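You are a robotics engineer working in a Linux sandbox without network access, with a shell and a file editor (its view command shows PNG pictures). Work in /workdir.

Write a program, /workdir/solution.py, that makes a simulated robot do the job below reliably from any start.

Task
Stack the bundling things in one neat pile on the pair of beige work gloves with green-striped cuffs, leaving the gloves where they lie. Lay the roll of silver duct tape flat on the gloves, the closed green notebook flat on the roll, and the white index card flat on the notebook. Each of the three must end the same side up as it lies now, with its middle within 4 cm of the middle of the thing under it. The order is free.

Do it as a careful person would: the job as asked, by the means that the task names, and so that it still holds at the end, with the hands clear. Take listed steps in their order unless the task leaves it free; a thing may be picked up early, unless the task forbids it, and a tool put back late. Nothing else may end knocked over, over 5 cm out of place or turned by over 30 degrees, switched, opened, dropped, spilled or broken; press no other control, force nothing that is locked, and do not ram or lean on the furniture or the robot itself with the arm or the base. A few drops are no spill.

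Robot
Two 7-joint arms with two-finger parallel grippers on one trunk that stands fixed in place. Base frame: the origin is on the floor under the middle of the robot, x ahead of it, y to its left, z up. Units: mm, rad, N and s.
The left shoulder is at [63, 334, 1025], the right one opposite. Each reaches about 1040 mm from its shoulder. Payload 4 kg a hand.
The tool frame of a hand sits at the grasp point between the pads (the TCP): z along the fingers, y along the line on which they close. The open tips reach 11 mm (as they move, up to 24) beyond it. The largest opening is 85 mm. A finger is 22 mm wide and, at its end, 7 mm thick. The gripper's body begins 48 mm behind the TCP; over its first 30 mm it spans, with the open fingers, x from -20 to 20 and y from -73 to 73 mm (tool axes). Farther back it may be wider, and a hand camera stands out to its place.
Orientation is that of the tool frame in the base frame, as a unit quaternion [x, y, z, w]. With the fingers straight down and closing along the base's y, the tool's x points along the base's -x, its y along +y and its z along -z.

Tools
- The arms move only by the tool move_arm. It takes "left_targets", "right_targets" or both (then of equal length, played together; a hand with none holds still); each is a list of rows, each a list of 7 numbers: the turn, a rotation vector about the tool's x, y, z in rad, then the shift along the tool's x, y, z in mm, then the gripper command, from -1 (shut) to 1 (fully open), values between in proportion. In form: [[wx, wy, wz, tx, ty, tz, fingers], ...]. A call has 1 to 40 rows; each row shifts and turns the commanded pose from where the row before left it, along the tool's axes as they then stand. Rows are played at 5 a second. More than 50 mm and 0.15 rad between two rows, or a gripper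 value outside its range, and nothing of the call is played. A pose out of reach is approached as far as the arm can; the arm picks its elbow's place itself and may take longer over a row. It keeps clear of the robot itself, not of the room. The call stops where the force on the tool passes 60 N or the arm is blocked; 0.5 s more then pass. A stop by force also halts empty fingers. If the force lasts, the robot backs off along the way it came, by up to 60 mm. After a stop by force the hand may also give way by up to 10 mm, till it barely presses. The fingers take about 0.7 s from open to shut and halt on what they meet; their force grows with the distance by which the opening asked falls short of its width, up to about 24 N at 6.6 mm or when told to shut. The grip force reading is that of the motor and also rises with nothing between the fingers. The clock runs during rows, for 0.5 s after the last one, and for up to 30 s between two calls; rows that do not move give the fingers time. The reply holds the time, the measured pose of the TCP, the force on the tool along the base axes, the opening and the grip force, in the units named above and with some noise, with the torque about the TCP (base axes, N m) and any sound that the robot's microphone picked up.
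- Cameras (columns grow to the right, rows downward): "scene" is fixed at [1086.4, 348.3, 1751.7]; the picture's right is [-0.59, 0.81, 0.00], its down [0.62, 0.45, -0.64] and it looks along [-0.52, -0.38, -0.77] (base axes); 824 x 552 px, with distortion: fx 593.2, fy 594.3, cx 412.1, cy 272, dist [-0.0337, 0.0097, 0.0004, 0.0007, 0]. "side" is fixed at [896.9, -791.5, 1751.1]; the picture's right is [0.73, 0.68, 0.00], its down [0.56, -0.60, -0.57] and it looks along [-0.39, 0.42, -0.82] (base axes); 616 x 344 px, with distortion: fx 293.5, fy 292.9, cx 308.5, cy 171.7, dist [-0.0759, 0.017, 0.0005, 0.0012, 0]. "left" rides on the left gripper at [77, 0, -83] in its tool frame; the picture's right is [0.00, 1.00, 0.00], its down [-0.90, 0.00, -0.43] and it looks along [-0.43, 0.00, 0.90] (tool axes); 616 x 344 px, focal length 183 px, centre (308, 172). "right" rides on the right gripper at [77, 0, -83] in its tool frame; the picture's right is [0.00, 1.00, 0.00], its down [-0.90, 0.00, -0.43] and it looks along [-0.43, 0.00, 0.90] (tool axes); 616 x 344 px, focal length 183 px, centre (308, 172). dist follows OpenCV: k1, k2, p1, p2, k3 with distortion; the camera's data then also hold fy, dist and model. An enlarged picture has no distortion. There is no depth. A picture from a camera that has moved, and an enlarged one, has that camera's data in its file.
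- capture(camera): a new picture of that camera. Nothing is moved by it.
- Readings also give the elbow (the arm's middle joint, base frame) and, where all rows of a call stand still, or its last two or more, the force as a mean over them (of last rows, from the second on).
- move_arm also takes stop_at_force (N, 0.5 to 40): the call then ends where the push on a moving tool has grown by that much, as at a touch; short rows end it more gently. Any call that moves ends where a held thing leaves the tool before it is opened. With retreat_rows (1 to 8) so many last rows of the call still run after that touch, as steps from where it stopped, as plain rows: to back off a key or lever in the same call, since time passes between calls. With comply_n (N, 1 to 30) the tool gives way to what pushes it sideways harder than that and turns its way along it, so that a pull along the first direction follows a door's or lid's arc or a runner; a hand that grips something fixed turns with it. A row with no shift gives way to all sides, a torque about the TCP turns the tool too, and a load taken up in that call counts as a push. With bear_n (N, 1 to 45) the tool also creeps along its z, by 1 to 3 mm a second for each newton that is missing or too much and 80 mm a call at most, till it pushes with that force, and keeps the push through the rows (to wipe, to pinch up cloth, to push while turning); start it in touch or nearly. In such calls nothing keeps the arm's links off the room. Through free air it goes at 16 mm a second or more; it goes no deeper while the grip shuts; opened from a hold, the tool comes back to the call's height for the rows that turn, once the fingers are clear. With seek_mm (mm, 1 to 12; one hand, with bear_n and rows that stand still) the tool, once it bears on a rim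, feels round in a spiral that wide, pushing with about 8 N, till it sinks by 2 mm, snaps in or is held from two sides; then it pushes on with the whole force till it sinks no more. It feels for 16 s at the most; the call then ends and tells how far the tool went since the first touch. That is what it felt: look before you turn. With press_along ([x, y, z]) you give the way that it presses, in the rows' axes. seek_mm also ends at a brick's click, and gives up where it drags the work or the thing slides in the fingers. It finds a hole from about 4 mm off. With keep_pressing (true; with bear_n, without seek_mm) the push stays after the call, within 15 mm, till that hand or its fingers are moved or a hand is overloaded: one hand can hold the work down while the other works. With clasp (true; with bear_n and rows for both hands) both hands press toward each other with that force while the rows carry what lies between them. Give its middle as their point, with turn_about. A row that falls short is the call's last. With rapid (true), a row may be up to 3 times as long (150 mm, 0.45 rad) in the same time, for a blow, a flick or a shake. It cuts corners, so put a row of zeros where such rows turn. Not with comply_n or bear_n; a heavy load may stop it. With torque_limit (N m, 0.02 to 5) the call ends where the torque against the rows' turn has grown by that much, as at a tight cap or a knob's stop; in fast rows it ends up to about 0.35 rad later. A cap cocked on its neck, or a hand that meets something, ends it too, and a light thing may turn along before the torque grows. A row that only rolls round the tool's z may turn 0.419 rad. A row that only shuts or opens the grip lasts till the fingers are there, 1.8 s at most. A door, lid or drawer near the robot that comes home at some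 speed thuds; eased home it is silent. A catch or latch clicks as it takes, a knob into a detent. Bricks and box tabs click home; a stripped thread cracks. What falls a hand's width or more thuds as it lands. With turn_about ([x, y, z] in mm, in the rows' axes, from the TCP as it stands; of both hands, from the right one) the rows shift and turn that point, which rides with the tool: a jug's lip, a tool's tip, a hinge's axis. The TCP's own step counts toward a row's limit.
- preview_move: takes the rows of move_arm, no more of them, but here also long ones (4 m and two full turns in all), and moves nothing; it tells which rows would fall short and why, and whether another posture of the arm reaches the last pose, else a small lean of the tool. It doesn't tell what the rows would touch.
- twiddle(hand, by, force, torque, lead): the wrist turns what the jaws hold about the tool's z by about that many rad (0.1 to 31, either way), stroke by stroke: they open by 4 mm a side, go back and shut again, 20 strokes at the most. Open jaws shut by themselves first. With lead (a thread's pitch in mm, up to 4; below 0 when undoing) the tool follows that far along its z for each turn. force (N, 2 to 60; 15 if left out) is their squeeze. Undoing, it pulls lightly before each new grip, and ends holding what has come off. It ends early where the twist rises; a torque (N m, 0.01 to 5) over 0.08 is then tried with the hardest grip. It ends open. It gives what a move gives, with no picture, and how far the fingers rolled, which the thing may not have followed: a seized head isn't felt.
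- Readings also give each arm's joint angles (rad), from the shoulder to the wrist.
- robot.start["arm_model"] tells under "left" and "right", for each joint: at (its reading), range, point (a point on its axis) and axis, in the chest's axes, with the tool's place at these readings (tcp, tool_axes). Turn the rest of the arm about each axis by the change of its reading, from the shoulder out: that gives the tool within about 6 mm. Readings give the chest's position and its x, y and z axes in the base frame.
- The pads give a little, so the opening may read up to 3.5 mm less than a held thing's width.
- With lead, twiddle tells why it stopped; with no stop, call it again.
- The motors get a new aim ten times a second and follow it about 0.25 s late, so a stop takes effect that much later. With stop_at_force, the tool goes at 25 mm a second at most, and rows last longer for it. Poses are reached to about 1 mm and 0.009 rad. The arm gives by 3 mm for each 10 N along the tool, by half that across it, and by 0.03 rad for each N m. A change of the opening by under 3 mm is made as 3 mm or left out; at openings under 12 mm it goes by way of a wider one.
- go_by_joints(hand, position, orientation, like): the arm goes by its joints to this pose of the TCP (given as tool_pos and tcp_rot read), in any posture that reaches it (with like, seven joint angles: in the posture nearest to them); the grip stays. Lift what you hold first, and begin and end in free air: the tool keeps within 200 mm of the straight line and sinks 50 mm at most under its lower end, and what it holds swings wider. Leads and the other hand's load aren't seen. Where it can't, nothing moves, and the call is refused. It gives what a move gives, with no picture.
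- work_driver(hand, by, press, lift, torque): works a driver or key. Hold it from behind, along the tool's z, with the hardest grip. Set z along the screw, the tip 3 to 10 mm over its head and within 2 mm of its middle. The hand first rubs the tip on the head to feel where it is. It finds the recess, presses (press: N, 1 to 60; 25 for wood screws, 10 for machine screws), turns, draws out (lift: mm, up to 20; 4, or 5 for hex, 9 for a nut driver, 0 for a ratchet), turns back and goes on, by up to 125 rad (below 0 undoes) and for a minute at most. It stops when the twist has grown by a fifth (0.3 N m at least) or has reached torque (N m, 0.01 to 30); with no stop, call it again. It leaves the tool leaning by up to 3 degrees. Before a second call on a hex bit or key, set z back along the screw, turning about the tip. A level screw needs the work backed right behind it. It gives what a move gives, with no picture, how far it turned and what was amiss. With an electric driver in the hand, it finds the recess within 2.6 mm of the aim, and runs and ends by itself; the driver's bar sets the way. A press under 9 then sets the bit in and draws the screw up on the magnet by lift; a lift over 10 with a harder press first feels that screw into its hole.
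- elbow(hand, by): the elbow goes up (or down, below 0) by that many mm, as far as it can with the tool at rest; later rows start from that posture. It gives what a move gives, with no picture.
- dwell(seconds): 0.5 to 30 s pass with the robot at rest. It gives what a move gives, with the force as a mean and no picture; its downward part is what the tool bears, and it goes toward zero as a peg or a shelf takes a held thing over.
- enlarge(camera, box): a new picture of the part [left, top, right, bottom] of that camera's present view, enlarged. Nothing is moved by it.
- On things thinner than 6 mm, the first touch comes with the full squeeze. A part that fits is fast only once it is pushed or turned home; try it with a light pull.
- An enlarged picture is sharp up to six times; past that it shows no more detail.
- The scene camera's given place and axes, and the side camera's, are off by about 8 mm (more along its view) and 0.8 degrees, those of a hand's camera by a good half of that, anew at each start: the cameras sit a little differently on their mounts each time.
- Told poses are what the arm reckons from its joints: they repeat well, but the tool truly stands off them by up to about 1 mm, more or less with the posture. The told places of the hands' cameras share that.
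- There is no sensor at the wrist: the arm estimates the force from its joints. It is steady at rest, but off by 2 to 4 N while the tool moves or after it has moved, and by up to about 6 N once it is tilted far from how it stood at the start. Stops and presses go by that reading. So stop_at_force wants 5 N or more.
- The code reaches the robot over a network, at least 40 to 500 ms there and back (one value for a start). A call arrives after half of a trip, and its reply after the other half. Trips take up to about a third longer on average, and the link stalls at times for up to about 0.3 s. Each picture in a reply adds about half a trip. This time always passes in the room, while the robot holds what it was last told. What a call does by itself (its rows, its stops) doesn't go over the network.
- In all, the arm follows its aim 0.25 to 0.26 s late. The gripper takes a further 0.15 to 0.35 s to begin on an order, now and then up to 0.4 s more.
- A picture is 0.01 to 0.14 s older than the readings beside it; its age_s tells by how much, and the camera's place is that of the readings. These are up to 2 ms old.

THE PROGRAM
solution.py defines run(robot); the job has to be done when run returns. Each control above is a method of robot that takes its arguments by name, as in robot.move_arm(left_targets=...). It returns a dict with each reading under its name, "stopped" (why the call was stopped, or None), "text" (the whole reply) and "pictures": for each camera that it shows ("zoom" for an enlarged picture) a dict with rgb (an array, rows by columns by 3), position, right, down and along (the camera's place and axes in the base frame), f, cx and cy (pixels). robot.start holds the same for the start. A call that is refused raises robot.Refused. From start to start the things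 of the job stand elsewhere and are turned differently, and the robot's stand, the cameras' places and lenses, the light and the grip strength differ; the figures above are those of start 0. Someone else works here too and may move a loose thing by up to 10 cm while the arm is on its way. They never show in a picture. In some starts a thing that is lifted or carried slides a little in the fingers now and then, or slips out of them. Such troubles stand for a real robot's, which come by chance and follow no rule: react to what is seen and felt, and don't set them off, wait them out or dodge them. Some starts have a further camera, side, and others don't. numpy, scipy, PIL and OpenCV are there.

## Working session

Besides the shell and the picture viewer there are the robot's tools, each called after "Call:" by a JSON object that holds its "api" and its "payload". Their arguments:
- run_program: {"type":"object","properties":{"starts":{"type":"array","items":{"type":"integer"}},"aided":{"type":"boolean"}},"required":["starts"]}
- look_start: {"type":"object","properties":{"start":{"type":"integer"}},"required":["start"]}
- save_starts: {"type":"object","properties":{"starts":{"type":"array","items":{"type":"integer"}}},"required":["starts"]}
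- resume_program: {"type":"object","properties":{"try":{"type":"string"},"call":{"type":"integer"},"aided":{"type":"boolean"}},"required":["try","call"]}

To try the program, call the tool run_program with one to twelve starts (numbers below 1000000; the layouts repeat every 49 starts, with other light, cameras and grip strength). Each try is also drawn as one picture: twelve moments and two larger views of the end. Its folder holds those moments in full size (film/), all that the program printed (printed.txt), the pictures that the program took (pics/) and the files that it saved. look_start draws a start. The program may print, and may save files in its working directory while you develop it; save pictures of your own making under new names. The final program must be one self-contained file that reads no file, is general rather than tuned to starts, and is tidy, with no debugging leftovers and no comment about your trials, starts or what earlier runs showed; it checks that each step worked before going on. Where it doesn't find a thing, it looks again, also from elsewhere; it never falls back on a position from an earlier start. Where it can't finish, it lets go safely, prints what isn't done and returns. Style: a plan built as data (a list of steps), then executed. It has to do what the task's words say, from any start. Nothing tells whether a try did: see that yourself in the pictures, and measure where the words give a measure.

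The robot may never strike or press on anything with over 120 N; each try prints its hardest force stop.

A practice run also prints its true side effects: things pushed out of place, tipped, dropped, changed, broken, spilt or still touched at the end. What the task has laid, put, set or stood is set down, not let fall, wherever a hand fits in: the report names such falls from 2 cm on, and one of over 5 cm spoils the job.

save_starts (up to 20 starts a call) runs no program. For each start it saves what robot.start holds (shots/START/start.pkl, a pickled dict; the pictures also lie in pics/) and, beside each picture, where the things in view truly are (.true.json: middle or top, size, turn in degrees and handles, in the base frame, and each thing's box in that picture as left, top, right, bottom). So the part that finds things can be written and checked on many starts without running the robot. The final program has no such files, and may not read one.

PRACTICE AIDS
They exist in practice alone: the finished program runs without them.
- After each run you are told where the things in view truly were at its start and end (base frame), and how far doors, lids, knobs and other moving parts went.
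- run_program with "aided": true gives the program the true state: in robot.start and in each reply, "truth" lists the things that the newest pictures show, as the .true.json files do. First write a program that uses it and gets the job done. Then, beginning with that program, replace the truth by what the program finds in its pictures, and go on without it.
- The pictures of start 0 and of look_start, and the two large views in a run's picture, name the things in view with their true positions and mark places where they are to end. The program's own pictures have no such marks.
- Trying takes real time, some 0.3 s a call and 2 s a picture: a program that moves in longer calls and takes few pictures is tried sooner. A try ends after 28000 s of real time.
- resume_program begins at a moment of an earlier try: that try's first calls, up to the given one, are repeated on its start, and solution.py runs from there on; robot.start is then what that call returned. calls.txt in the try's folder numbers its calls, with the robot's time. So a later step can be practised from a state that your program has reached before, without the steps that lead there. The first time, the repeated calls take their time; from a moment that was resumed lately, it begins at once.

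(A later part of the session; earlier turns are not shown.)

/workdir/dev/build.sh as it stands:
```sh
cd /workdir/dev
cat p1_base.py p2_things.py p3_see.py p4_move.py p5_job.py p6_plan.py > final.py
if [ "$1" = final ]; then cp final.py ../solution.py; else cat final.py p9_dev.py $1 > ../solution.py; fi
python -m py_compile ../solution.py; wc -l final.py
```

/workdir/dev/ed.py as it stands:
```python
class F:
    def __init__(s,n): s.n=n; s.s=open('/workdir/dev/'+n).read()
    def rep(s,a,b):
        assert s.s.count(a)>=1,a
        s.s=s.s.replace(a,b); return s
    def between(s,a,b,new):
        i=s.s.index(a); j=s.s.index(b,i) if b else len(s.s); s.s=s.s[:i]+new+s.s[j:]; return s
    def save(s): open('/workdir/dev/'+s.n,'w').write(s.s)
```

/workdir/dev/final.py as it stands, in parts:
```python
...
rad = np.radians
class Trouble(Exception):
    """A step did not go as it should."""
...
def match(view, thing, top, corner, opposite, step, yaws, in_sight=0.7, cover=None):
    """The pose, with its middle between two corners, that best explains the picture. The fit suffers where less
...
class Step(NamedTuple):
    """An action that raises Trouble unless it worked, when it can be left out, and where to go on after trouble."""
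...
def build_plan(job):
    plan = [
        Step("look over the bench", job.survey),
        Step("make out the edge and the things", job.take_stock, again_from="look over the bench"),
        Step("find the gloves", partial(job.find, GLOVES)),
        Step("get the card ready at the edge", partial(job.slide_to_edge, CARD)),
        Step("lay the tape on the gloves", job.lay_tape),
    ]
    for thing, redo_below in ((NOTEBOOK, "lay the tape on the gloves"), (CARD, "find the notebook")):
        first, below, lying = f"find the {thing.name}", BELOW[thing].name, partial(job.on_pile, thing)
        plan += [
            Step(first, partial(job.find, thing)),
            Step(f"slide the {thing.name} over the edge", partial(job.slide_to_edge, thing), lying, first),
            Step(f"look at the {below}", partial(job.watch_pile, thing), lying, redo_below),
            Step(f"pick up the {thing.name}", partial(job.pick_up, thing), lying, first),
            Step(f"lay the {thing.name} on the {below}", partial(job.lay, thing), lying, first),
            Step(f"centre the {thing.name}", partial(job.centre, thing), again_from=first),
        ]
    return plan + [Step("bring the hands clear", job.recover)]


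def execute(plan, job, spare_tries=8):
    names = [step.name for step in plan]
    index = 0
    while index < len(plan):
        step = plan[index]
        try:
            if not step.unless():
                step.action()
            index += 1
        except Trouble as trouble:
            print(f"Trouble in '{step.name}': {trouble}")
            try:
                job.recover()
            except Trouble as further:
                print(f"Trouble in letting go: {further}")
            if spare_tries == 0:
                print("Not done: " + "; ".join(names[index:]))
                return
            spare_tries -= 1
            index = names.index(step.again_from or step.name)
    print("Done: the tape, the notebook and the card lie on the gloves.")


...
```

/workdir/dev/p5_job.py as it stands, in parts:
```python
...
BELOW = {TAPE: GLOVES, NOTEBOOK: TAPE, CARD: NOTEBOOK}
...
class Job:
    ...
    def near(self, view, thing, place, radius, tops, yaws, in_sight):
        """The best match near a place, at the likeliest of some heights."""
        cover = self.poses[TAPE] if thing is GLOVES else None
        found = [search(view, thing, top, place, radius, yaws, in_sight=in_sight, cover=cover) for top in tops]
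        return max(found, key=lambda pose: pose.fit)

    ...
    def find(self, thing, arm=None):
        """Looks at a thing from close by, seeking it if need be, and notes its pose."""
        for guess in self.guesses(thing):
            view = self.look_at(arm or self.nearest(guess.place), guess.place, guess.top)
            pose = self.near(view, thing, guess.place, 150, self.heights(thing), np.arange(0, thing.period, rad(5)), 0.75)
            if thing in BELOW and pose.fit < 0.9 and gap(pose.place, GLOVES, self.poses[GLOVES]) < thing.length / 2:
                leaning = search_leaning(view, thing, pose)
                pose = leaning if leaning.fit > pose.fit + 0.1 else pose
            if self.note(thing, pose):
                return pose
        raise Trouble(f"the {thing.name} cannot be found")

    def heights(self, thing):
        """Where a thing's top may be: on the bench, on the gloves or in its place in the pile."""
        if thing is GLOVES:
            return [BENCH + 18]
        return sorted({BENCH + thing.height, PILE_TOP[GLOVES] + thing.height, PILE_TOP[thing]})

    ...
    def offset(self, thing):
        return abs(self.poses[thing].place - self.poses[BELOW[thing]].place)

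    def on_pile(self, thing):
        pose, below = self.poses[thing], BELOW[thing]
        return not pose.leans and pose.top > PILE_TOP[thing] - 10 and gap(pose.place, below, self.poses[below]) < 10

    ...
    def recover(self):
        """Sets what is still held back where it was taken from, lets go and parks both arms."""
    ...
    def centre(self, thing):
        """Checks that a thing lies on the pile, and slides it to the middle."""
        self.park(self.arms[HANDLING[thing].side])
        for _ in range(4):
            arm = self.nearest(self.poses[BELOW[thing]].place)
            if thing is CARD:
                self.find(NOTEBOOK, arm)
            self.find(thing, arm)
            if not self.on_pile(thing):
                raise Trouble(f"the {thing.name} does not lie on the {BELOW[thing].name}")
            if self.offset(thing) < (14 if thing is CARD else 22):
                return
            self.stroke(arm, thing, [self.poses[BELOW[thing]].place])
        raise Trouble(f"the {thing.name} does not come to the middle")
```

```bash
cd /workdir/dev; python - <<'E'
from ed import F
f=F('p5_job.py')
f.rep('''            pose = self.near(view, thing, guess.place, 150, self.heights(thing), np.arange(0, thing.period, rad(5)), 0.75)
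''','''            yaws = np.arange(0, thing.period, rad(5))
            pose = self.near(view, thing, guess.place, 150, self.heights(thing), yaws, 0.75)
''')
f.rep('''        raise Trouble(f"the {thing.name} does not come to the middle")
''','''        raise Trouble(f"the {thing.name} does not come to the middle")

    def finish(self):
        """Parks both arms and checks the whole pile as it was last seen."""
        self.recover()
        for thing, below in BELOW.items():
            if not self.on_pile(thing) or self.offset(thing) > 35:
                raise Trouble(f"the {thing.name} is off the middle of the {below.name}")
''')
f.save()
f=F('p6_plan.py')
f.rep('''[Step("bring the hands clear", job.recover)]''','''[Step("bring the hands clear and check the pile", job.finish, again_from="find the notebook")]''')
f.rep("except Trouble as trouble:","except (Trouble, ValueError) as trouble:")
f.save()
E
sh build.sh p10_drop.py; awk 'length>120{print FILENAME": "FNR": "length}' final.py; python -m pyflakes final.py 2>&1 | head; python - <<'E'
import ast,re,collections
src=open('/workdir/dev/final.py').read()
t=ast.parse(src)
names=set()
for n in ast.walk(t):
    if isinstance(n,(ast.FunctionDef,ast.ClassDef)): names.add(n.name)
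    if isinstance(n,ast.Name) and isinstance(n.ctx,ast.Store): names.add(n.id)
    if isinstance(n,ast.Attribute) and isinstance(n.ctx,ast.Store): names.add(n.attr)
    if isinstance(n,ast.arg): names.add(n.arg)
    if isinstance(n,ast.alias): names.add(n.asname or n.name)
for n in sorted(names):
    if len(re.findall(r'\b'+n+r'\b',src))<2: print('unused',n)
E
```

```text
1052 final.py
python3.13: No module named pyflakes
unused run
```

Call:
{"api": "run_program", "payload": {"starts": [5,14,27,35], "aided": true}}

```text
start 5: the program ran to its end; ended at 849 s after 450 calls; force stops 0; side effects: bundle card on the floor; bundle card was dropped, not set down; bundle card was let fall 73 cm into its place; picture: runs/022_start5/film.png
truly, at the start (base frame, mm): duct tape middle [819.0, -436.0, 744.0], turned -89.0 degrees; work gloves middle [612.0, 140.0, 733.0], turned -170.0 degrees; notebook middle [558.0, -271.0, 726.0], turned -87.0 degrees; bundle card middle [689.0, 394.0, 721.0], turned -92.0 degrees
truly, at the end (base frame, mm): duct tape middle [616.0, 125.0, 770.0], turned -37.0 degrees; work gloves middle [616.0, 132.0, 733.0], turned -166.0 degrees; notebook middle [731.0, -33.0, 726.0], turned -60.0 degrees; bundle card middle [369.0, 150.0, 1.0], turned 134.0 degrees
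truly, parts that move: red carton top front flap turns from 90 (shut) to 0 (open) degrees: -52.1 at the start, -52.1 to -52.1 on the way, -52.1 at the end; green-marked carton top front flap turns from 90 (shut) to 0 (open) degrees: -1 at the start, -1 to -1 on the way, -1 at the end; foil-lined carton top front flap turns from 90 (shut) to 0 (open) degrees: -35 at the start, -35 to -35 on the way, -35 at the end; red carton top right flap turns from 90 (shut) to 0 (open) degrees: 50.2 at the start, 50.2 to 50.2 on the way, 50.2 at the end; green-marked carton tape length turns from 0 (shut) to 165 (open) degrees: -90.2 at the start, -90.2 to -90.2 on the way, -90.2 at the end; red carton top left flap turns from 90 (shut) to 0 (open) degrees: 27 at the start, 27 to 27 on the way, 27 at the end; red carton tape length turns from 0 (shut) to 165 (open) degrees: -0.1 at the start, -0.1 to -0.1 on the way, -0.1 at the end; small carton top front flap turns from 90 (shut) to 0 (open) degrees: 48 at the start, 48 to 48 on the way, 48 at the end
TEST DROP tape from gloves 88
Trouble in 'lay the tape on the gloves': test drop
TEST DROP notebook from gloves 95
Trouble in 'lay the notebook on the tape': test drop
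TEST DROP card from gloves 125
Trouble in 'lay the card on the notebook': test drop
Trouble in 'centre the card': the card does not lie on the notebook
Trouble in 'slide the card over the edge': the card cannot be found
Trouble in 'find the card': the card cannot be found
Trouble in 'find the card': the card cannot be found
Trouble in 'find the card': the card cannot be found
Trouble in 'find the card': the card cannot be found
Not done: find the card; slide the card over the edge; look at the notebook; pick up the card; lay the card on the notebook; centre the card; bring the hands clear and check the pile

start 14: the program ran to its end; ended at 700 s after 377 calls; force stops 0; side effects: none; picture: runs/022_start14/film.png
truly, at the start (base frame, mm): duct tape middle [920.0, -154.0, 744.0], turned -55.0 degrees; work gloves middle [729.0, -71.0, 733.0], turned -90.0 degrees; notebook middle [786.0, -486.0, 726.0], turned -6.0 degrees; bundle card middle [775.0, 371.0, 721.0], turned -158.0 degrees
truly, at the end (base frame, mm): duct tape middle [723.0, -67.0, 770.0], turned -47.0 degrees; work gloves middle [728.0, -70.0, 733.0], turned -90.0 degrees; notebook middle [720.0, -66.0, 801.0], turned -40.0 degrees; bundle card middle [715.0, -56.0, 808.0], turned 141.0 degrees
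truly, parts that move: red carton top front flap turns from 90 (shut) to 0 (open) degrees: -52.1 at the start, -52.1 to -52.1 on the way, -52.1 at the end; green-marked carton top front flap turns from 90 (shut) to 0 (open) degrees: -1 at the start, -1 to -1 on the way, -1 at the end; red carton tape length turns from 0 (shut) to 165 (open) degrees: -0.1 at the start, -0.1 to -0.1 on the way, -0.1 at the end; small carton top front flap turns from 90 (shut) to 0 (open) degrees: 48 at the start, 48 to 48 on the way, 48 at the end; plain carton top front flap turns from 90 (shut) to 0 (open) degrees: 2 at the start, 2 to 2 on the way, 2 at the end; foil-lined carton top front flap turns from 90 (shut) to 0 (open) degrees: -35 at the start, -35 to -35 on the way, -35 at the end; red carton top right flap turns from 90 (shut) to 0 (open) degrees: 50.2 at the start, 50.2 to 50.2 on the way, 50.2 at the end; green-marked carton tape length turns from 0 (shut) to 165 (open) degrees: -90.2 at the start, -90.2 to -90.2 on the way, -90.2 at the end
TEST DROP tape from gloves 80
Trouble in 'lay the tape on the gloves': test drop
TEST DROP notebook from gloves 109
Trouble in 'lay the notebook on the tape': test drop
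TEST DROP card from gloves 119
Trouble in 'lay the card on the notebook': test drop
Done: the tape, the notebook and the card lie on the gloves.

start 27: the program ran to its end; ended at 910 s after 400 calls; force stops 0; side effects: none; picture: runs/022_start27/film.png
truly, at the start (base frame, mm): duct tape middle [935.0, -69.0, 744.0], turned 172.0 degrees; work gloves middle [801.0, 98.0, 733.0], turned -6.0 degrees; notebook middle [645.0, -296.0, 726.0], turned -140.0 degrees; bundle card middle [829.0, 526.0, 721.0], turned -137.0 degrees
truly, at the end (base frame, mm): duct tape middle [806.0, 104.0, 770.0], turned 169.0 degrees; work gloves middle [805.0, 103.0, 733.0], turned -5.0 degrees; notebook middle [805.0, 107.0, 801.0], turned -40.0 degrees; bundle card middle [802.0, 110.0, 808.0], turned 140.0 degrees
truly, parts that move: red carton top front flap turns from 90 (shut) to 0 (open) degrees: -52.1 at the start, -52.1 to -52.1 on the way, -52.1 at the end; green-marked carton top front flap turns from 90 (shut) to 0 (open) degrees: -1 at the start, -1 to -1 on the way, -1 at the end; foil-lined carton top front flap turns from 90 (shut) to 0 (open) degrees: -35 at the start, -35 to -35 on the way, -35 at the end; red carton tape length turns from 0 (shut) to 165 (open) degrees: -0.1 at the start, -0.1 to -0.1 on the way, -0.1 at the end; small carton top front flap turns from 90 (shut) to 0 (open) degrees: 48 at the start, 48 to 48 on the way, 48 at the end; plain carton top front flap turns from 90 (shut) to 0 (open) degrees: 2 at the start, 2 to 2 on the way, 2 at the end; red carton top right flap turns from 90 (shut) to 0 (open) degrees: 50.2 at the start, 50.2 to 50.2 on the way, 50.2 at the end; red carton bottom front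 flap turns from 90 (shut) to 0 (open) degrees: 89.9 at the start, 89.9 to 89.9 on the way, 89.9 at the end
TEST DROP tape from gloves 117
Trouble in 'lay the tape on the gloves': test drop
TEST DROP notebook from gloves 143
Trouble in 'lay the notebook on the tape': test drop
Trouble in 'look at the tape': the tape no longer lies in its place
TEST DROP card from gloves 100
Trouble in 'lay the card on the notebook': test drop
Done: the tape, the notebook and the card lie on the gloves.

start 35: the program ran to its end; ended at 638 s after 338 calls; force stops 0; side effects: bundle card on the floor; picture: runs/022_start35/film.png
truly, at the start (base frame, mm): duct tape middle [786.0, -308.0, 744.0], turned 119.0 degrees; work gloves middle [570.0, -210.0, 733.0], turned 69.0 degrees; notebook middle [631.0, -573.0, 726.0], turned -60.0 degrees; bundle card middle [812.0, 144.0, 721.0], turned -138.0 degrees; ball of twine middle [890.0, -630.0, 755.0], turned -90.0 degrees; small carton top front flap middle [993.0, -381.0, 875.0], turned to 48.0 degrees (shut 90.0, open 0.0)
truly, at the end (base frame, mm): duct tape middle [571.0, -214.0, 770.0], turned 128.0 degrees; work gloves middle [570.0, -210.0, 733.0], turned 69.0 degrees; notebook middle [570.0, -211.0, 801.0], turned -40.0 degrees; bundle card middle [310.0, -104.0, 1.0], turned -68.0 degrees
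truly, parts that move: small carton top front flap turns from 90 (shut) to 0 (open) degrees: 48 at the start, 48 to 48 on the way, 48 at the end; red carton top front flap turns from 90 (shut) to 0 (open) degrees: -52.1 at the start, -52.1 to -52.1 on the way, -52.1 at the end; green-marked carton top front flap turns from 90 (shut) to 0 (open) degrees: -1 at the start, -1 to -1 on the way, -1 at the end; red carton top right flap turns from 90 (shut) to 0 (open) degrees: 50.2 at the start, 50.2 to 50.2 on the way, 50.2 at the end; red carton tape length turns from 0 (shut) to 165 (open) degrees: -0.1 at the start, -0.1 to -0.1 on the way, -0.1 at the end; red carton top left flap turns from 90 (shut) to 0 (open) degrees: 27 at the start, 27 to 27 on the way, 27 at the end; plain carton top front flap turns from 90 (shut) to 0 (open) degrees: 2 at the start, 2 to 2 on the way, 2 at the end; small carton top left flap turns from 90 (shut) to 0 (open) degrees: -12 at the start, -12 to -12 on the way, -12 at the end
TEST DROP tape from gloves 71
Trouble in 'lay the tape on the gloves': test drop
TEST DROP notebook from gloves 92
Trouble in 'lay the notebook on the tape': test drop
TEST DROP card from gloves 101
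Trouble in 'lay the card on the notebook': test drop
Trouble in 'find the card': the card cannot be found
Trouble in 'find the card': the right hand did not get there: out of reach
Trouble in 'find the card': the right hand did not get there: out of reach
Trouble in 'find the card': the card cannot be found
Trouble in 'find the card': the right hand did not get there: out of reach
Trouble in 'find the card': the right hand did not get there: out of reach
Not done: find the card; slide the card over the edge; look at the notebook; pick up the card; lay the card on the notebook; centre the card; bring the hands clear and check the pile
```

```bash
cd /workdir/runs/022_start5; grep -nE "^SEE|RECOVER|push_off<slide" log.txt | grep -v "still_there<stroke<sli" | sed -e 's/elb=.*q=\[[^]]*\]//' | cut -c1-150 | tail -75 | head -62
```

```text
220:SEE#227 card find (512,393) -25d top=722 fit=1.05 e=(-0,-1,0) z=720-722 t=0  
222:SEE#229 card find<slide_to_edge (512,393) -25d top=722 fit=1.05 e=(-0,-1,0) z=720-722 t=0  
225:SEE#232 notebook find<watch_pile (613,136) 50d top=807 fit=0.78 e=(-1,1,0) z=794-807 t=0  
239:RECOVER test drop
247:SEE#253 card find (535,300) -30d top=722 fit=1.01 e=(-1,-1,0) z=720-722 t=0  
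249:SEE#255 card find<slide_to_edge (535,300) -30d top=722 fit=1.04 e=(-1,-1,0) z=720-722 t=0  
271:SEE#277 notebook find<watch_pile (613,136) 50d top=807 fit=0.79 e=(-1,1,0) z=794-807 t=0  
282:SEE#288 card still_there<lay (584,160) -40d top=830 fit=0.83 e=(0,0,0) z=826-833 t=2  
292:SEE#298 notebook find<centre (726,-30) 32d top=756 fit=0.76 e=(-7,6,2) z=720-733 t=0 LEAN 
294:SEE#300 card find<centre (581,166) -40d top=809 fit=0.74 e=(-1,-1,-1) z=794-797 t=0  
295:RECOVER the card does not lie on the notebook
298:SEE#303 card find (581,166) -40d top=809 fit=0.71 e=(-1,-1,-1) z=794-797 t=0  
300:SEE#305 card find<slide_to_edge (581,166) -40d top=809 fit=0.73 e=(-1,-1,-1) z=794-797 t=0  
301:#306 590s l move<descend<push_off<slide_to_edge p=[665.7 143.1 852.8] z=[  9.2 -15.4 -98.4] F=[ 2.2 -0.3 -1.7] o=11.5  
302:#307 594s l feel<push_off<slide_to_edge p=[665.4 144.8 819.7] z=[  9.  -15.5 -98.4] F=[0.2 0.5 0.6] o=11.5  STOP stopped in row 13 (left hand): th
303:#308 598s l push_off<slide_to_edge p=[587.5 166.9 822.1] z=[  8.7 -14.9 -98.5] F=[2.7 1.1 3. ] o=11.5  
304:#309 599s l move<rise<look_at<find<push_off<slide_to_edge p=[586.7 167.  878.6] z=[  8.6 -14.6 -98.6] F=[ 0.3 -0.4 -0.3] o=11.5  
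305:#310 601s l move<look_at<find<push_off<slide_to_edge p=[ 471.   201.7 1096.2] z=[ 13.2  -4.7 -99. ] F=[ 0.3 -0.6 -1.1] o=85.0  
306:SEE#311 card find<push_off<slide_to (514,207) -36d top=735 fit=0.83 e=(-1,1,0) z=718-765 t=18 LEAN 
307:#312 604s l move<descend<push_off<slide_to_edge p=[573.1 233.8 851.8] z=[  7.7 -14.9 -98.6] F=[ 0.8 -0.2  0.3] o=11.9  
308:#313 612s l feel<push_off<slide_to_edge p=[576.  235.4 748.8] z=[  7.8 -14.7 -98.6] F=[ 1.7  1.6 -0.2] o=11.9  
309:#314 615s l push_off<slide_to_edge p=[577.2 206.6 751.3] z=[  8.4 -15.2 -98.5] F=[ 0.8  5.2 -1.1] o=11.5  
310:#315 616s l move<rise<look_at<find<push_off<slide_to_edge p=[576.6 206.1 879.3] z=[  8.7 -15.2 -98.5] F=[ 0.3  0.9 -2.1] o=11.9  
311:#316 619s l move<look_at<find<push_off<slide_to_edge p=[ 442.7  215.  1023.2] z=[ 12.7  -4.3 -99.1] F=[ 2.   0.3 -1.5] o=84.7  
312:SEE#317 card find<push_off<slide_to (453,158) -90d top=748 fit=0.44 e=(84,8,-44) z=0-2 t=0  REJECT
313:#318 624s l move<look_at<find<push_off<slide_to_edge p=[ 537.8  629.4 1011. ] z=[ 10.6   7.4 -99.2] F=[ 0.5 -1.  -0.8] o=84.7  
314:SEE#319 card find<push_off<slide_to (735,661) -90d top=809 fit=0.52 e=(366,511,-44) z=0-2 t=0  REJECT
315:#320 631s l move<look_at<find<push_off<slide_to_edge p=[ 500.4 -237.1  989.8] z=[ 62.2 -42.7 -65.6] F=[ 1.6  1.2 -0.7] o=84.7  
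316:SEE#321 card find<push_off<slide_to (773,-420) 0d top=748 fit=0.50 e=(404,-570,46) z=0-2 t=0  REJECT
317:#322 636s l move<park<guesses<find<push_off<slide_to_edge p=[ 386.1  498.4 1048.1] z=[ 34.4   0.4 -93.9] F=[2.  0.5 0.6] o=84.7  
318:#324 640s l move<look_at<find<push_off<slide_to_edge p=[ 670.2  448.9 1008.6] z=[ 12.4   2.3 -99.2] F=[ 1.2  0.3 -1.1] o=84.7  
319:SEE#325 card find<push_off<slide_to (793,415) 0d top=809 fit=0.45 e=(424,265,46) z=0-2 t=0  REJECT
320:#326 643s l move<guesses<find<push_off<slide_to_edge p=[ 491.5  349.8 1119.5] z=[ 47.   -0.  -88.3] F=[ 0.6  0.5 -0.6] o=84.7  
321:#328 648s l move<look_at<find<push_off<slide_to_edge p=[ 492.8 -244.4  988.2] z=[ 61.2 -42.  -67. ] F=[ 1.7  1.5 -3. ] o=84.7  
322:SEE#329 card find<push_off<slide_to (772,-420) 0d top=748 fit=0.49 e=(403,-570,46) z=0-2 t=0  REJECT
323:#330 653s l move<park<guesses<find<push_off<slide_to_edge p=[ 385.8  500.  1044.7] z=[ 34.5  -0.1 -93.9] F=[ 1.5 -1.8 -2. ] o=84.7  
324:#332 660s l move<look_at<find<push_off<slide_to_edge p=[ 380.1 -365.3  996. ] z=[ 69.1 -47.4 -54.6] F=[ 0.9  2.6 -0.3] o=84.7  
325:SEE#333 card find<push_off<slide_to (761,-570) -89d top=722 fit=0.38 e=(392,-720,-43) z=0-2 t=0  REJECT
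326:#334 662s r move<guesses<find<push_off<slide_to_edge p=[ 490.7 -350.  1121.3] z=[ 46.8  -0.4 -88.4] F=[-1.2 -0.4 -1.4] o=85.0  
327:#336 664s r move<park<look_at<find<push_off<slide_to_edge p=[ 385.9 -500.3 1043.6] z=[ 34.4   0.8 -93.9] F=[-1.5 -0.8  0.1] o=85.0  
328:#337 667s l move<look_at<find<push_off<slide_to_edge p=[ 608.4 -126.2  987. ] z=[ 64.2 -43.4 -63.2] F=[0.5 1.5 1.1] o=84.7  
329:SEE#338 card find<push_off<slide_to (769,-430) 0d top=722 fit=0.45 e=(400,-580,46) z=0-2 t=0  REJECT
330:RECOVER the card cannot be found
333:SEE#341 card find (452,151) -90d top=722 fit=0.45 e=(83,1,-44) z=0-2 t=0  REJECT
335:SEE#343 card find (735,666) -90d top=809 fit=0.50 e=(366,516,-44) z=0-2 t=0  REJECT
338:SEE#346 card find (791,-433) 0d top=748 fit=0.42 e=(422,-583,46) z=0-2 t=0  REJECT
341:SEE#350 card find (793,376) 0d top=809 fit=0.49 e=(424,226,46) z=0-2 t=0  REJECT
345:SEE#355 card find (791,-427) 0d top=748 fit=0.48 e=(422,-577,46) z=0-2 t=0  REJECT
348:SEE#359 card find (902,-456) -90d top=722 fit=0.46 e=(533,-606,-44) z=0-2 t=0  REJECT
351:SEE#363 card find (769,-430) 0d top=722 fit=0.51 e=(400,-580,46) z=0-2 t=0  REJECT
352:RECOVER the card cannot be found
355:SEE#366 card find (453,159) -90d top=748 fit=0.43 e=(84,9,-44) z=0-2 t=0  REJECT
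357:SEE#368 card find (742,662) -90d top=809 fit=0.47 e=(373,512,-44) z=0-2 t=0  REJECT
360:SEE#371 card find (770,-431) 0d top=722 fit=0.43 e=(401,-581,46) z=0-2 t=0  REJECT
363:SEE#375 card find (793,375) 0d top=809 fit=0.54 e=(424,225,46) z=0-2 t=0  REJECT
367:SEE#380 card find (764,-188) -90d top=722 fit=0.28 e=(395,-338,-44) z=0-2 t=0  REJECT
370:SEE#384 card find (743,-772) -90d top=722 fit=0.38 e=(374,-922,-44) z=0-2 t=0  REJECT
373:SEE#388 card find (769,-430) 0d top=722 fit=0.45 e=(400,-580,46) z=0-2 t=0  REJECT
374:RECOVER the card cannot be found
377:SEE#391 card find (452,152) -90d top=722 fit=0.43 e=(83,2,-44) z=0-2 t=0  REJECT
379:SEE#393 card find (735,664) -90d top=809 fit=0.49 e=(366,514,-44) z=0-2 t=0  REJECT
382:SEE#396 card find (770,-431) 0d top=722 fit=0.44 e=(401,-581,46) z=0-2 t=0  REJECT
```

```bash
cd /workdir/runs/022_start35; grep -nE -B6 -A8 "RECOVER test drop" log.txt | sed -e 's/elb=.*q=\[[^]]*\]//' | cut -c1-150 | tail -16; grep -E -B2 "RECOVER the right" log.txt | head -4 | cut -c1-200
```

```text
--
224-#231 455s l move<carry<_carry<pick_up p=[503.3 328.7 815.4] z=[ 75.5 -65.6  -0. ] F=[ 0.4 -0.6 -0.9] o=2.4  
225-#232 456s l move<carry<_carry<bring_over<lay p=[503.2 328.6 828.2] z=[ 75.6 -65.5   0.1] F=[ 0.1 -1.9 -1.7] o=2.4  
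226-#233 462s l move<carry<_carry<bring_over<lay p=[498.9 -51.4 826.8] z=[ 54.8 -83.7   0.1] F=[ 0.1 -1.4 -1.1] o=2.4  
227-#234 464s l fingers<_carry<bring_over<lay p=[498.8 -51.  826.9] z=[ 54.8 -83.7   0.1] F=[-0.1 -2.  -1.3] o=60.8  
228-#235 465s l _carry<bring_over<lay p=[465.8  -0.1 827.7] z=[ 54.9 -83.6   0.1] F=[ 0.7 -3.3 -0.8] o=60.8  
229-#236 467s l fingers<_carry<bring_over<lay p=[466.   -0.3 827.6] z=[ 54.9 -83.6   0.1] F=[ 0.5 -3.5 -0.7] o=0.0  
230:RECOVER test drop
231-#237 469s l fingers<release<recover<_recover p=[466.   -0.3 827.6] z=[ 54.9 -83.6   0.1] F=[ 0.4 -3.3 -0.7] o=48.0  
232-#238 471s l move<release<recover<_recover p=[432.8  50.  827.5] z=[ 54.9 -83.6   0. ] F=[-0.1 -3.9 -0.8] o=48.0  
233-#239 474s l park<recover<_recover p=[433.8  49.7 910.2] z=[ 54.6 -83.7   0.2] F=[-2.2 -2.3  0.6] o=48.0  
234-#240 474s l move<park<recover<_recover p=[434.8  59.2 910. ] z=[ 54.6 -83.7   0.2] F=[-1.6 -2.6  0.1] o=48.0  
235-#241 475s l move<park<recover<_recover p=[435.5  78.9 909.1] z=[ 55.4 -83.3   0. ] F=[-1.  -1.2 -1.7] o=48.0  
236-#242 480s l move<park<recover<_recover p=[401.2 559.  916.3] z=[ 76.5 -64.4   0.7] F=[ 0.2 -2.   1.2] o=48.0  
237-#243 487s l swing<park<recover<_recover p=[ 386.1  500.4 1045.6] z=[ 34.3   0.  -93.9] F=[ 0.4 -0.6 -1.3] o=48.0  
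238-#244 490s r move<park<recover<_recover p=[ 386.7 -499.3 1047.2] z=[ 34.1  -0.2 -94. ] F=[ 1.3 -1.3  1.3] o=85.2  
#275 550s r move<look_at<find p=[ 627.6 -629.6  997.2] z=[ 31.3 -15.8 -93.6] F=[ 0.9 -2.9  0.4] o=85.2 elb=1230 q=[-3.1 -1.  -1.5  1.2 -1.3  1.5  0.8] 
#276 551s r move<look_at<find p=[ 627.3 -630.6  997.3] z=[ 31.8 -16.4 -93.4] F=[ 1.  -2.7  1.3] o=85.2 elb=1225 q=[-3.1 -1.1 -1.5  1.3 -1.3  1.5  0.8] 
RECOVER the right hand did not get there: out of reach
--
```

View /workdir/runs/022_start5/film.png

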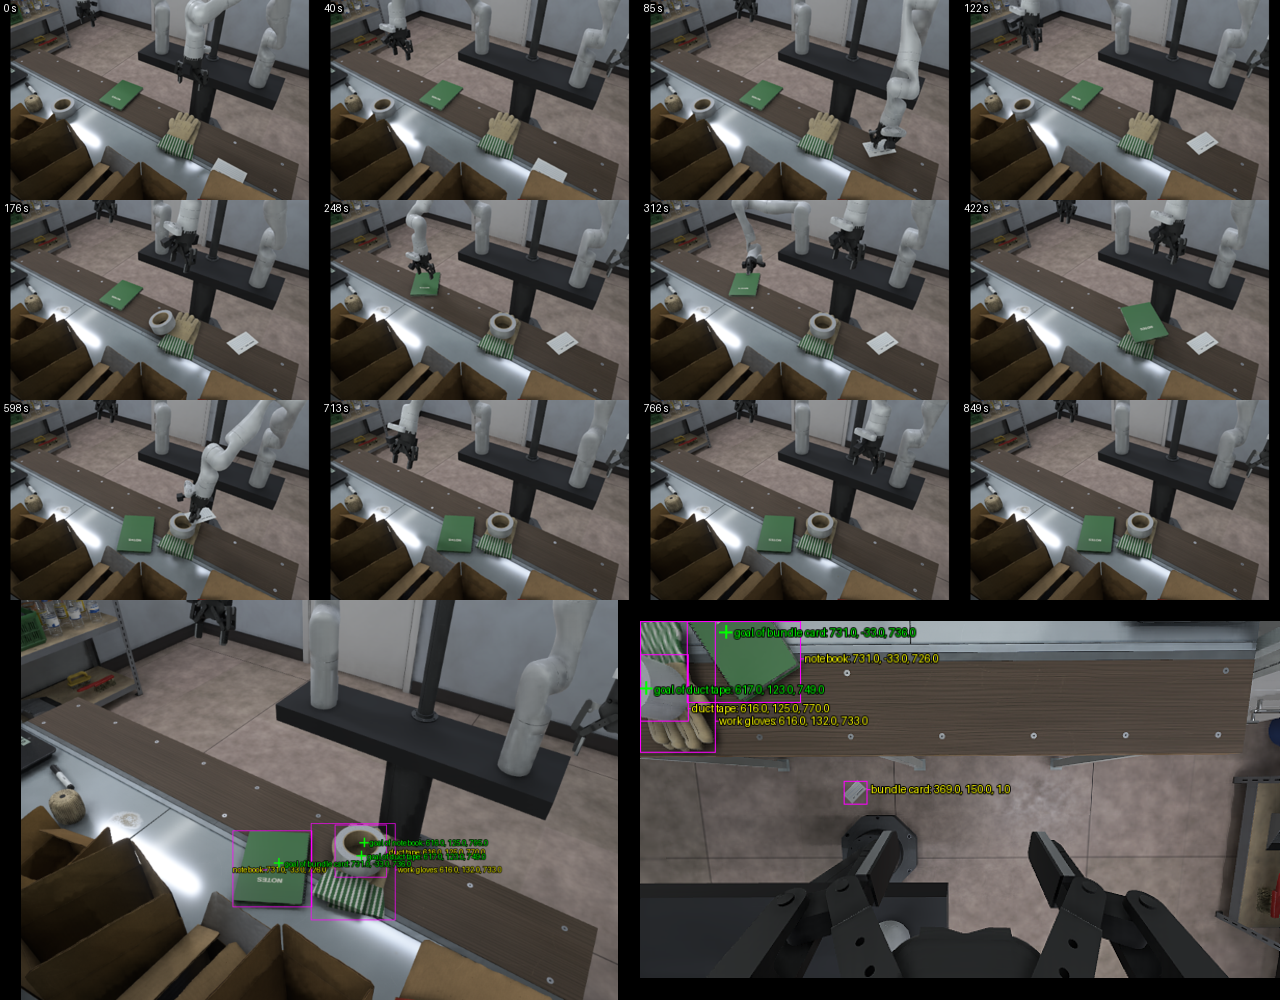

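```bash
cd /workdir/runs/022_start5; sed -n '250,294p' log.txt | cut -c1-215; grep -E "SEE.*(tape|notebook|gloves)" log.txt | sed -n '1,200p' | grep -E "tape|centre|lay" | tail -8 | cut -c1-150
```

```text
#256 497s l move<descend<stroke<slide_to_edge p=[534.9 299.6 769.6] z=[  -0.2   -0.  -100. ] F=[1.1 0.8 1.4] o=36.4 elb=1328 q=[-0.1  0.8 -0.2  1.7  0.2  0.7 -0.3] 
#257 499s l feel<stroke<slide_to_edge p=[534.4 299.4 745. ] z=[   0.    0. -100.] F=[ 0.8 -0.2  1.4] o=36.4 elb=1314 q=[-0.1  0.8 -0.2  1.8  0.2  0.6 -0.3] STOP stopped in row 8 (left hand): the force on the tool ch
SEE#258 card still_there<stroke<sli (536,300) -30d top=722 fit=1.11 e=(0,-1,0) z=720-722 t=0  
#259 500s l rub<stroke<slide_to_edge p=[515.7 300.8 744.9] z=[   1.    0. -100.] F=[ 5.5  0.3 10.4] o=36.8 elb=1323 q=[-0.1  0.8 -0.2  1.8  0.2  0.5 -0.3] 
#260 501s l move<stroke<slide_to_edge p=[511.5 300.7 776. ] z=[   0.    0. -100.] F=[-1.2 -0.6 -1.2] o=36.4 elb=1341 q=[-0.1  0.7 -0.2  1.8  0.2  0.6 -0.3] 
SEE#261 card still_there<stroke<sli (518,302) -30d top=722 fit=1.11 e=(1,-0,0) z=720-722 t=0  
#262 502s l move<descend<stroke<slide_to_edge p=[518.3 301.9 769.6] z=[   0.    0. -100.] F=[-2.1 -1.4  2.3] o=36.4 elb=1335 q=[-0.1  0.7 -0.2  1.8  0.2  0.6 -0.3] 
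#263 504s l feel<stroke<slide_to_edge p=[517.3 301.9 744.9] z=[   0.    0. -100.] F=[-0.5 -1.8  0.8] o=36.4 elb=1321 q=[-0.1  0.8 -0.2  1.8  0.2  0.6 -0.3] STOP stopped in row 8 (left hand): the force on the tool ch
SEE#264 card still_there<stroke<sli (518,302) -30d top=722 fit=1.13 e=(1,-0,0) z=720-722 t=0  
#265 505s l rub<stroke<slide_to_edge p=[516.  301.6 745. ] z=[   0.8    0.  -100. ] F=[ 2.8 -1.2  7.8] o=36.8 elb=1322 q=[-0.   0.8 -0.2  1.8  0.2  0.5 -0.3] 
#266 506s l move<stroke<slide_to_edge p=[512.5 302.4 777.7] z=[   0.2   -0.4 -100. ] F=[-0.7 -0.6  0.1] o=36.4 elb=1342 q=[-0.1  0.7 -0.2  1.8  0.2  0.6 -0.2] 
SEE#267 card still_there<stroke<sli (516,302) -30d top=722 fit=1.13 e=(0,-0,0) z=720-722 t=0  
#268 507s l move<descend<stroke<slide_to_edge p=[516.5 301.2 769.9] z=[  -0.6    0.4 -100. ] F=[ 0.  -0.7  0.5] o=36.4 elb=1336 q=[-0.1  0.7 -0.2  1.8  0.2  0.6 -0.3] 
#269 509s l feel<stroke<slide_to_edge p=[516.  301.7 745.1] z=[  -0.6    0.2 -100. ] F=[0.6 0.5 2.1] o=36.4 elb=1321 q=[-0.   0.8 -0.2  1.8  0.2  0.6 -0.3] STOP stopped in row 7 (left hand): the force on the tool ch
SEE#270 card still_there<stroke<sli (516,302) -30d top=722 fit=1.10 e=(0,-0,0) z=720-722 t=0  
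#271 510s l rub<stroke<slide_to_edge p=[514.5 300.8 745. ] z=[   0.8   -0.2 -100. ] F=[2.3 1.7 5.6] o=36.8 elb=1323 q=[-0.   0.8 -0.2  1.8  0.2  0.5 -0.3] 
#272 511s l move<stroke<slide_to_edge p=[512.7 300.6 778.4] z=[   0.4   -0.2 -100. ] F=[ 0.7  0.9 -0.3] o=36.4 elb=1343 q=[-0.1  0.7 -0.2  1.8  0.2  0.6 -0.2] 
SEE#273 card still_there<stroke<sli (514,301) -30d top=722 fit=1.12 e=(0,-0,0) z=720-722 t=0  
#274 513s l move<rise<park<look_at<find<watch_pile p=[512.4 301.6 880.3] z=[   0.4   -0.2 -100. ] F=[0.4 1.  0.2] o=36.4 elb=1387 q=[-0.1  0.5 -0.2  1.7  0.1  0.9 -0.2] 
#275 516s l move<park<look_at<find<watch_pile p=[ 386.2  499.1 1045.7] z=[ 34.3   0.3 -93.9] F=[ 2.6  1.5 -0.4] o=85.0 elb=1445 q=[-0.7 -0.  -0.1  2.  -0.3  1.   0.8] 
#276 520s r move<look_at<find<watch_pile p=[ 538.7   86.  1091. ] z=[ 14.8   9.5 -98.4] F=[-1.4 -0.9 -0.6] o=85.0 elb=1334 q=[ 0.5  0.8 -0.6  0.7  0.5  1.6 -0.3] 
SEE#277 notebook find<watch_pile (613,136) 50d top=807 fit=0.79 e=(-1,1,0) z=794-807 t=0  
#278 530s l swing<pick_up p=[400.7 559.4 920.2] z=[ 76.5 -64.4   0.1] F=[ 0.8  3.7 -0.8] o=85.0 elb=1226 q=[-1.3  1.1 -0.   1.8  2.  -1.7  1.4] 
#279 533s l move<pick_up p=[443.6 386.4 850.2] z=[ 64.5 -76.4  -0. ] F=[0.5 1.4 0.2] o=33.6 elb=1157 q=[-1.1  1.3 -0.1  2.1  1.9 -1.4  1.7] 
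#280 535s l move<pick_up p=[444.1 384.3 720.2] z=[ 64.5 -76.4   0.1] F=[0.6 1.9 1. ] o=33.6 elb=1022 q=[-1.1  1.6 -0.1  1.8  1.9 -1.4  1.8] 
#281 535s l move<pick_up p=[447.4 380.3 721.8] z=[ 63.9 -77.    0.3] F=[-2.2  2.9  0. ] o=33.6 elb=1024 q=[-1.1  1.6 -0.1  1.8  1.9 -1.4  1.8] 
#282 537s l feel<pick_up p=[462.3 363.5 720.9] z=[ 63.9 -77.    0.3] F=[-3.3  2.8 -0.4] o=33.6 elb=1020 q=[-1.1  1.6 -0.1  1.8  1.9 -1.3  1.8] 
#283 539s l fingers<take_hold<pick_up p=[462.1 363.6 720.9] z=[ 63.9 -77.    0.3] F=[-3.3  3.  -0.4] o=2.4 elb=1020 q=[-1.1  1.6 -0.1  1.8  1.9 -1.3  1.8] 
#284 541s l move<carry<_carry<pick_up p=[460.8 363.4 736.6] z=[ 63.9 -77.    0. ] F=[-0.2  1.5 -1.6] o=2.4 elb=1035 q=[-1.1  1.5 -0.1  1.9  1.9 -1.3  1.8] 
#285 544s l move<carry<_carry<pick_up p=[500.4 317.  816. ] z=[ 63.9 -77.   -0.5] F=[ 0.3  5.2 -3.1] o=3.1 elb=1109 q=[-1.   1.4 -0.3  2.   1.7 -1.3  1.8] 
#286 545s l move<carry<_carry<bring_over<lay p=[500.4 317.3 827.9] z=[ 63.8 -77.   -0.6] F=[ 1.2  1.  -2.3] o=3.1 elb=1122 q=[-1.   1.3 -0.3  2.1  1.7 -1.3  1.8] 
#287 547s l move<carry<_carry<bring_over<lay p=[544.4 229.9 828.5] z=[ 49.7 -86.8   1. ] F=[-0.8  2.3 -0.8] o=2.4 elb=1114 q=[-0.8  1.4 -0.4  1.9  1.7 -1.2  1.7] 
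SEE#288 card still_there<lay (584,160) -40d top=830 fit=0.83 e=(0,0,0) z=826-833 t=2  
#289 548s l move<carry<_carry<bring_over<lay p=[545.4 230.7 817.3] z=[ 49.8 -86.7   0. ] F=[0.5 2.4 0.5] o=2.4 elb=1107 q=[-0.8  1.4 -0.4  1.9  1.7 -1.2  1.7] 
#290 550s l feel<lay p=[544.9 230.6 810.7] z=[ 49.6 -86.8  -0. ] F=[1.9 1.5 0.5] o=2.4 elb=1100 q=[-0.8  1.4 -0.4  1.9  1.7 -1.2  1.7] 
#291 552s l fingers<release<lay p=[544.9 230.6 810.9] z=[ 49.6 -86.8  -0.9] F=[ 2.4  0.8 -0.1] o=28.0 elb=1103 q=[-0.8  1.4 -0.4  1.9  1.7 -1.2  1.7] 
#292 553s l move<release<lay p=[515.3 283.1 811.1] z=[ 49.8 -86.7  -1.1] F=[0.9 0.4 0.1] o=28.0 elb=1112 q=[-0.9  1.4 -0.3  1.9  1.8 -1.3  1.6] 
#293 554s l park<centre p=[514.7 283.3 920.3] z=[ 49.8 -86.7  -1.2] F=[ 0.2  1.6 -2.4] o=28.0 elb=1223 q=[-0.9  1.1 -0.3  2.1  1.8 -1.3  1.5] 
#294 557s l move<park<centre p=[400.4 560.9 917.4] z=[ 76.5 -64.4   0.6] F=[ 3.6  2.5 -0.6] o=28.0 elb=1221 q=[-1.4  1.1 -0.1  1.8  2.1 -1.6  1.3] 
#295 566s l swing<park<centre p=[ 386.   499.6 1045.9] z=[ 34.1  -0.1 -94. ] F=[ 1.8  4.2 -2.3] o=28.0 elb=1445 q=[-0.7 -0.  -0.   2.  -0.3  1.   0.8] 
#296 570s r move<park<look_at<find<centre p=[ 384.7 -498.7 1044.5] z=[ 34.3   0.4 -93.9] F=[-0.8 -1.5 -0.7] o=85.0 elb=1445 q=[-0.7 -0.  -0.   2.  -0.3  1.   0.8] 
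#297 574s l move<look_at<find<centre p=[ 543.2  163.6 1095.7] z=[ 12.6  -4.6 -99.1] F=[ 0.4 -1.3 -0.8] o=85.0 elb=1411 q=[ 0.1  0.4 -0.4  1.2  0.2  1.4 -0.1] 
SEE#298 notebook find<centre (726,-30) 32d top=756 fit=0.76 e=(-7,6,2) z=720-733 t=0 LEAN 
#299 577s l move<look_at<find<centre p=[ 514.2  183.2 1105.2] z=[ 12.4  -4.3 -99.1] F=[1.5 0.  0.2] o=85.0 elb=1424 q=[ 0.   0.3 -0.4  1.3  0.2  1.4 -0.1] 
SEE#300 card find<centre (581,166) -40d top=809 fit=0.74 e=(-1,-1,-1) z=794-797 t=0  
SEE#100 tape find<lay_tape (643,36) 0d top=790 fit=0.87 e=(2,-9,-2) z=712-818 t=24 LEAN 
SEE#112 tape find<lay_tape (612,136) 2d top=794 fit=0.95 e=(-0,-0,2) z=746-794 t=0  
SEE#114 gloves find<lay_tape (611,137) -171d top=738 fit=0.72 e=(-1,-4,-1) z=720-746 t=0  
SEE#159 tape find<watch_pile (612,136) 0d top=794 fit=0.93 e=(-0,-0,-0) z=746-794 t=0  
SEE#205 tape find<watch_pile (612,136) 2d top=794 fit=0.94 e=(-0,-0,2) z=746-794 t=0  
SEE#216 notebook still_there<lay (611,135) 50d top=826 fit=0.73 e=(-2,-1,0) z=811-828 t=1  
SEE#225 notebook find<centre (613,136) 50d top=807 fit=0.79 e=(-1,1,0) z=794-807 t=0  
SEE#298 notebook find<centre (726,-30) 32d top=756 fit=0.76 e=(-7,6,2) z=720-733 t=0 LEAN 
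```

```bash
cd /workdir/runs/022_start35; grep -E "^#[0-9]+ [0-9]+s r " log.txt | sed -n '/^#2[0-9][0-9] /p' | sed -e 's/ z=.*elb=/ elb=/' | cut -c1-150 | head -24; echo; cd ..; for d in 013* 014*; do python - $d <<'E'
import sys,re
import numpy as np
q={'l':[],'r':[]}
for l in open(sys.argv[1]+'/log.txt'):
    m=re.match(r'#\d+ \d+s (\w) .*q=\[([^]]*)\]',l)
    if m: q[m[1]].append([float(v) for v in m[2].split()])
print(sys.argv[1],*[f"{k}: q1 {np.array(v)[2:,0].min()} {np.array(v)[2:,0].max()} q2min {np.array(v)[2:,1].min()} q3 {np.array(v)[2:,2].min()} {np.array(v)[2:,2].max()}" for k,v in q.items()])
E
done
```

```text
#200 376s r fingers<take_hold<pick_up p=[ 447.4 -632.7  725.7] elb=1030 q=[-1.3  1.6 -0.   1.3  1.9 -1.6  1.3] 
#201 377s r move<carry<_carry<pick_up p=[ 447.1 -633.3  742.3] elb=1048 q=[-1.3  1.5 -0.   1.4  1.9 -1.6  1.3] 
#202 380s r move<carry<_carry<pick_up p=[ 494.8 -598.6  816.3] elb=1122 q=[-1.2  1.3 -0.1  1.6  1.9 -1.5  1.3] 
#203 380s r move<carry<_carry<bring_over<lay p=[ 495.1 -598.8  820.1] elb=1125 q=[-1.2  1.3 -0.1  1.6  1.9 -1.5  1.3] 
#204 385s r move<carry<_carry<bring_over<lay p=[ 508.4 -287.1  821.1] elb=1105 q=[-0.9  1.4 -0.3  2.1  1.6 -1.2  1.9] 
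#206 388s r move<carry<_carry<bring_over<lay p=[ 502.1 -294.9  810.8] elb=1096 q=[-0.9  1.4 -0.3  2.1  1.7 -1.3  1.9] 
#207 391s r feel<lay p=[ 502.6 -294.4  797.5] elb=1080 q=[-0.9  1.4 -0.3  2.1  1.7 -1.3  1.9] STOP stopped in row 12 (right hand): the force on the to
#208 393s r fingers<release<lay p=[ 502.6 -294.3  798.4] elb=1081 q=[-0.9  1.4 -0.3  2.1  1.7 -1.3  1.9] 
#209 395s r move<release<lay p=[ 464.  -341.   797.5] elb=1090 q=[-1.   1.4 -0.2  2.   1.8 -1.3  1.8] 
#210 397s r park<centre p=[ 463.3 -340.7  919. ] elb=1221 q=[-1.1  1.1 -0.2  2.2  1.8 -1.4  1.7] 
#211 399s r move<park<centre p=[ 400.  -560.5  920.2] elb=1227 q=[-1.4  1.1 -0.   1.8  2.  -1.6  1.3] 
#212 408s r swing<park<centre p=[ 386.1 -500.4 1045.4] elb=1445 q=[-0.6 -0.   0.   2.  -0.3  1.   0.8] 
#214 415s r move<look_at<find<centre p=[ 498.1 -232.1 1105.2] elb=1433 q=[-0.1  0.3 -0.4  1.4  0.1  1.4 -0.1] 
#216 421s r move<park<look_at<find p=[ 387.7 -498.4 1045. ] elb=1445 q=[-0.6 -0.   0.   2.  -0.3  1.   0.8] 
#222 431s r move<look_at<find<watch_pile p=[ 493.4 -235.7 1094.4] elb=1434 q=[-0.1  0.2 -0.4  1.5  0.1  1.3 -0.1] 
#244 490s r move<park<recover<_recover p=[ 386.7 -499.3 1047.2] elb=1445 q=[-0.6 -0.   0.   2.  -0.3  1.   0.8] 
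#245 493s r move<look_at<find p=[ 471.4 -144.6 1114.4] elb=1430 q=[ 0.   0.3 -0.6  1.4  0.2  1.4 -0.1] 
#247 498s r move<look_at<find p=[ 691.2 -443.7 1006. ] elb=1351 q=[-0.3  0.7 -0.3  1.   0.2  1.2 -0.1] 
#249 501s r move<look_at<find p=[ 592.7 -736.2  993.3] elb=1368 q=[-0.8  0.6 -0.2  1.3  0.1  0.8 -0. ] 
#251 504s r move<park<guesses<find p=[ 387.  -498.2 1045.3] elb=1445 q=[-1.1 -0.  -0.5  2.  -0.3  0.9  0.8] 
#253 508s r move<look_at<find p=[ 653.8 -131.  1008.6] elb=1325 q=[ 0.1  0.8 -0.6  0.9  0.5  1.4 -0.2] 
#258 517s r move<look_at<find p=[ 684.9 -459.1 1007.5] elb=1331 q=[-0.4  0.8 -0.5  0.9  0.4  1.3 -0.2] 
#260 520s r move<park<guesses<find p=[ 386.1 -500.  1045.9] elb=1445 q=[-1.3 -0.  -0.7  1.9 -0.3  1.   0.8] 
#264 527s r move<guesses<find p=[ 490.  -351.6 1119.7] elb=1444 q=[-1.3 -0.1 -1.1  1.8 -0.2  0.9  0.3] 

013_start12 l: q1 -1.4 0.5 q2min -0.1 q3 -0.5 0.3 r: q1 -1.5 0.4 q2min -0.0 q3 -0.8 0.3
013_start13 l: q1 -1.4 0.4 q2min -0.1 q3 -0.4 0.5 r: q1 -1.4 0.7 q2min -0.1 q3 -0.7 0.5
013_start14 l: q1 -1.4 0.4 q2min -0.1 q3 -0.6 0.3 r: q1 -1.4 0.5 q2min -0.1 q3 -0.5 0.3
013_start15 l: q1 -1.4 0.5 q2min -0.1 q3 -0.6 0.5 r: q1 -1.4 0.4 q2min -0.0 q3 -0.6 0.2
013_start16 l: q1 -1.4 0.4 q2min -0.1 q3 -0.5 0.4 r: q1 -1.5 0.5 q2min -0.1 q3 -0.7 0.3
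013_start17 l: q1 -1.4 0.5 q2min -0.1 q3 -0.6 0.3 r: q1 -1.4 0.6 q2min -0.1 q3 -0.6 0.3
013_start18 l: q1 -1.4 0.4 q2min -0.1 q3 -0.4 0.4 r: q1 -1.4 0.6 q2min -0.1 q3 -0.7 0.3
013_start19 l: q1 -1.4 0.5 q2min -0.1 q3 -0.6 0.4 r: q1 -1.4 0.5 q2min -0.1 q3 -0.6 0.5
013_start20 l: q1 -1.5 0.6 q2min -0.1 q3 -0.7 0.3 r: q1 -1.4 0.5 q2min -0.1 q3 -0.6 0.3
013_start21 l: q1 -1.4 0.4 q2min -0.1 q3 -0.7 0.4 r: q1 -2.1 0.6 q2min -0.1 q3 -1.7 0.4
013_start22 l: q1 -1.4 0.3 q2min -0.1 q3 -0.5 0.4 r: q1 -1.4 0.5 q2min -0.1 q3 -0.6 0.2
013_start8 l: q1 -1.4 0.4 q2min -0.1 q3 -0.5 0.5 r: q1 -1.5 0.6 q2min -0.1 q3 -0.7 0.3
014_start102 l: q1 -1.4 0.4 q2min -0.1 q3 -0.6 0.5 r: q1 -1.4 0.6 q2min -0.1 q3 -0.6 0.5
014_start106 l: q1 -1.4 0.4 q2min -0.1 q3 -0.5 0.5 r: q1 -1.5 0.6 q2min -0.1 q3 -0.7 0.3
014_start4 l: q1 -1.5 0.5 q2min -0.1 q3 -0.6 0.5 r: q1 -1.4 0.6 q2min -0.1 q3 -0.6 0.5
014_start53 l: q1 -1.4 0.5 q2min -0.1 q3 -0.6 0.5 r: q1 -1.4 0.6 q2min -0.1 q3 -0.6 0.5
014_start57 l: q1 -1.4 0.4 q2min -0.1 q3 -0.5 0.4 r: q1 -1.5 0.6 q2min -0.1 q3 -0.7 0.3
014_start8 l: q1 -1.4 0.4 q2min -0.1 q3 -0.5 0.4 r: q1 -1.5 0.6 q2min -0.1 q3 -0.8 0.4
```

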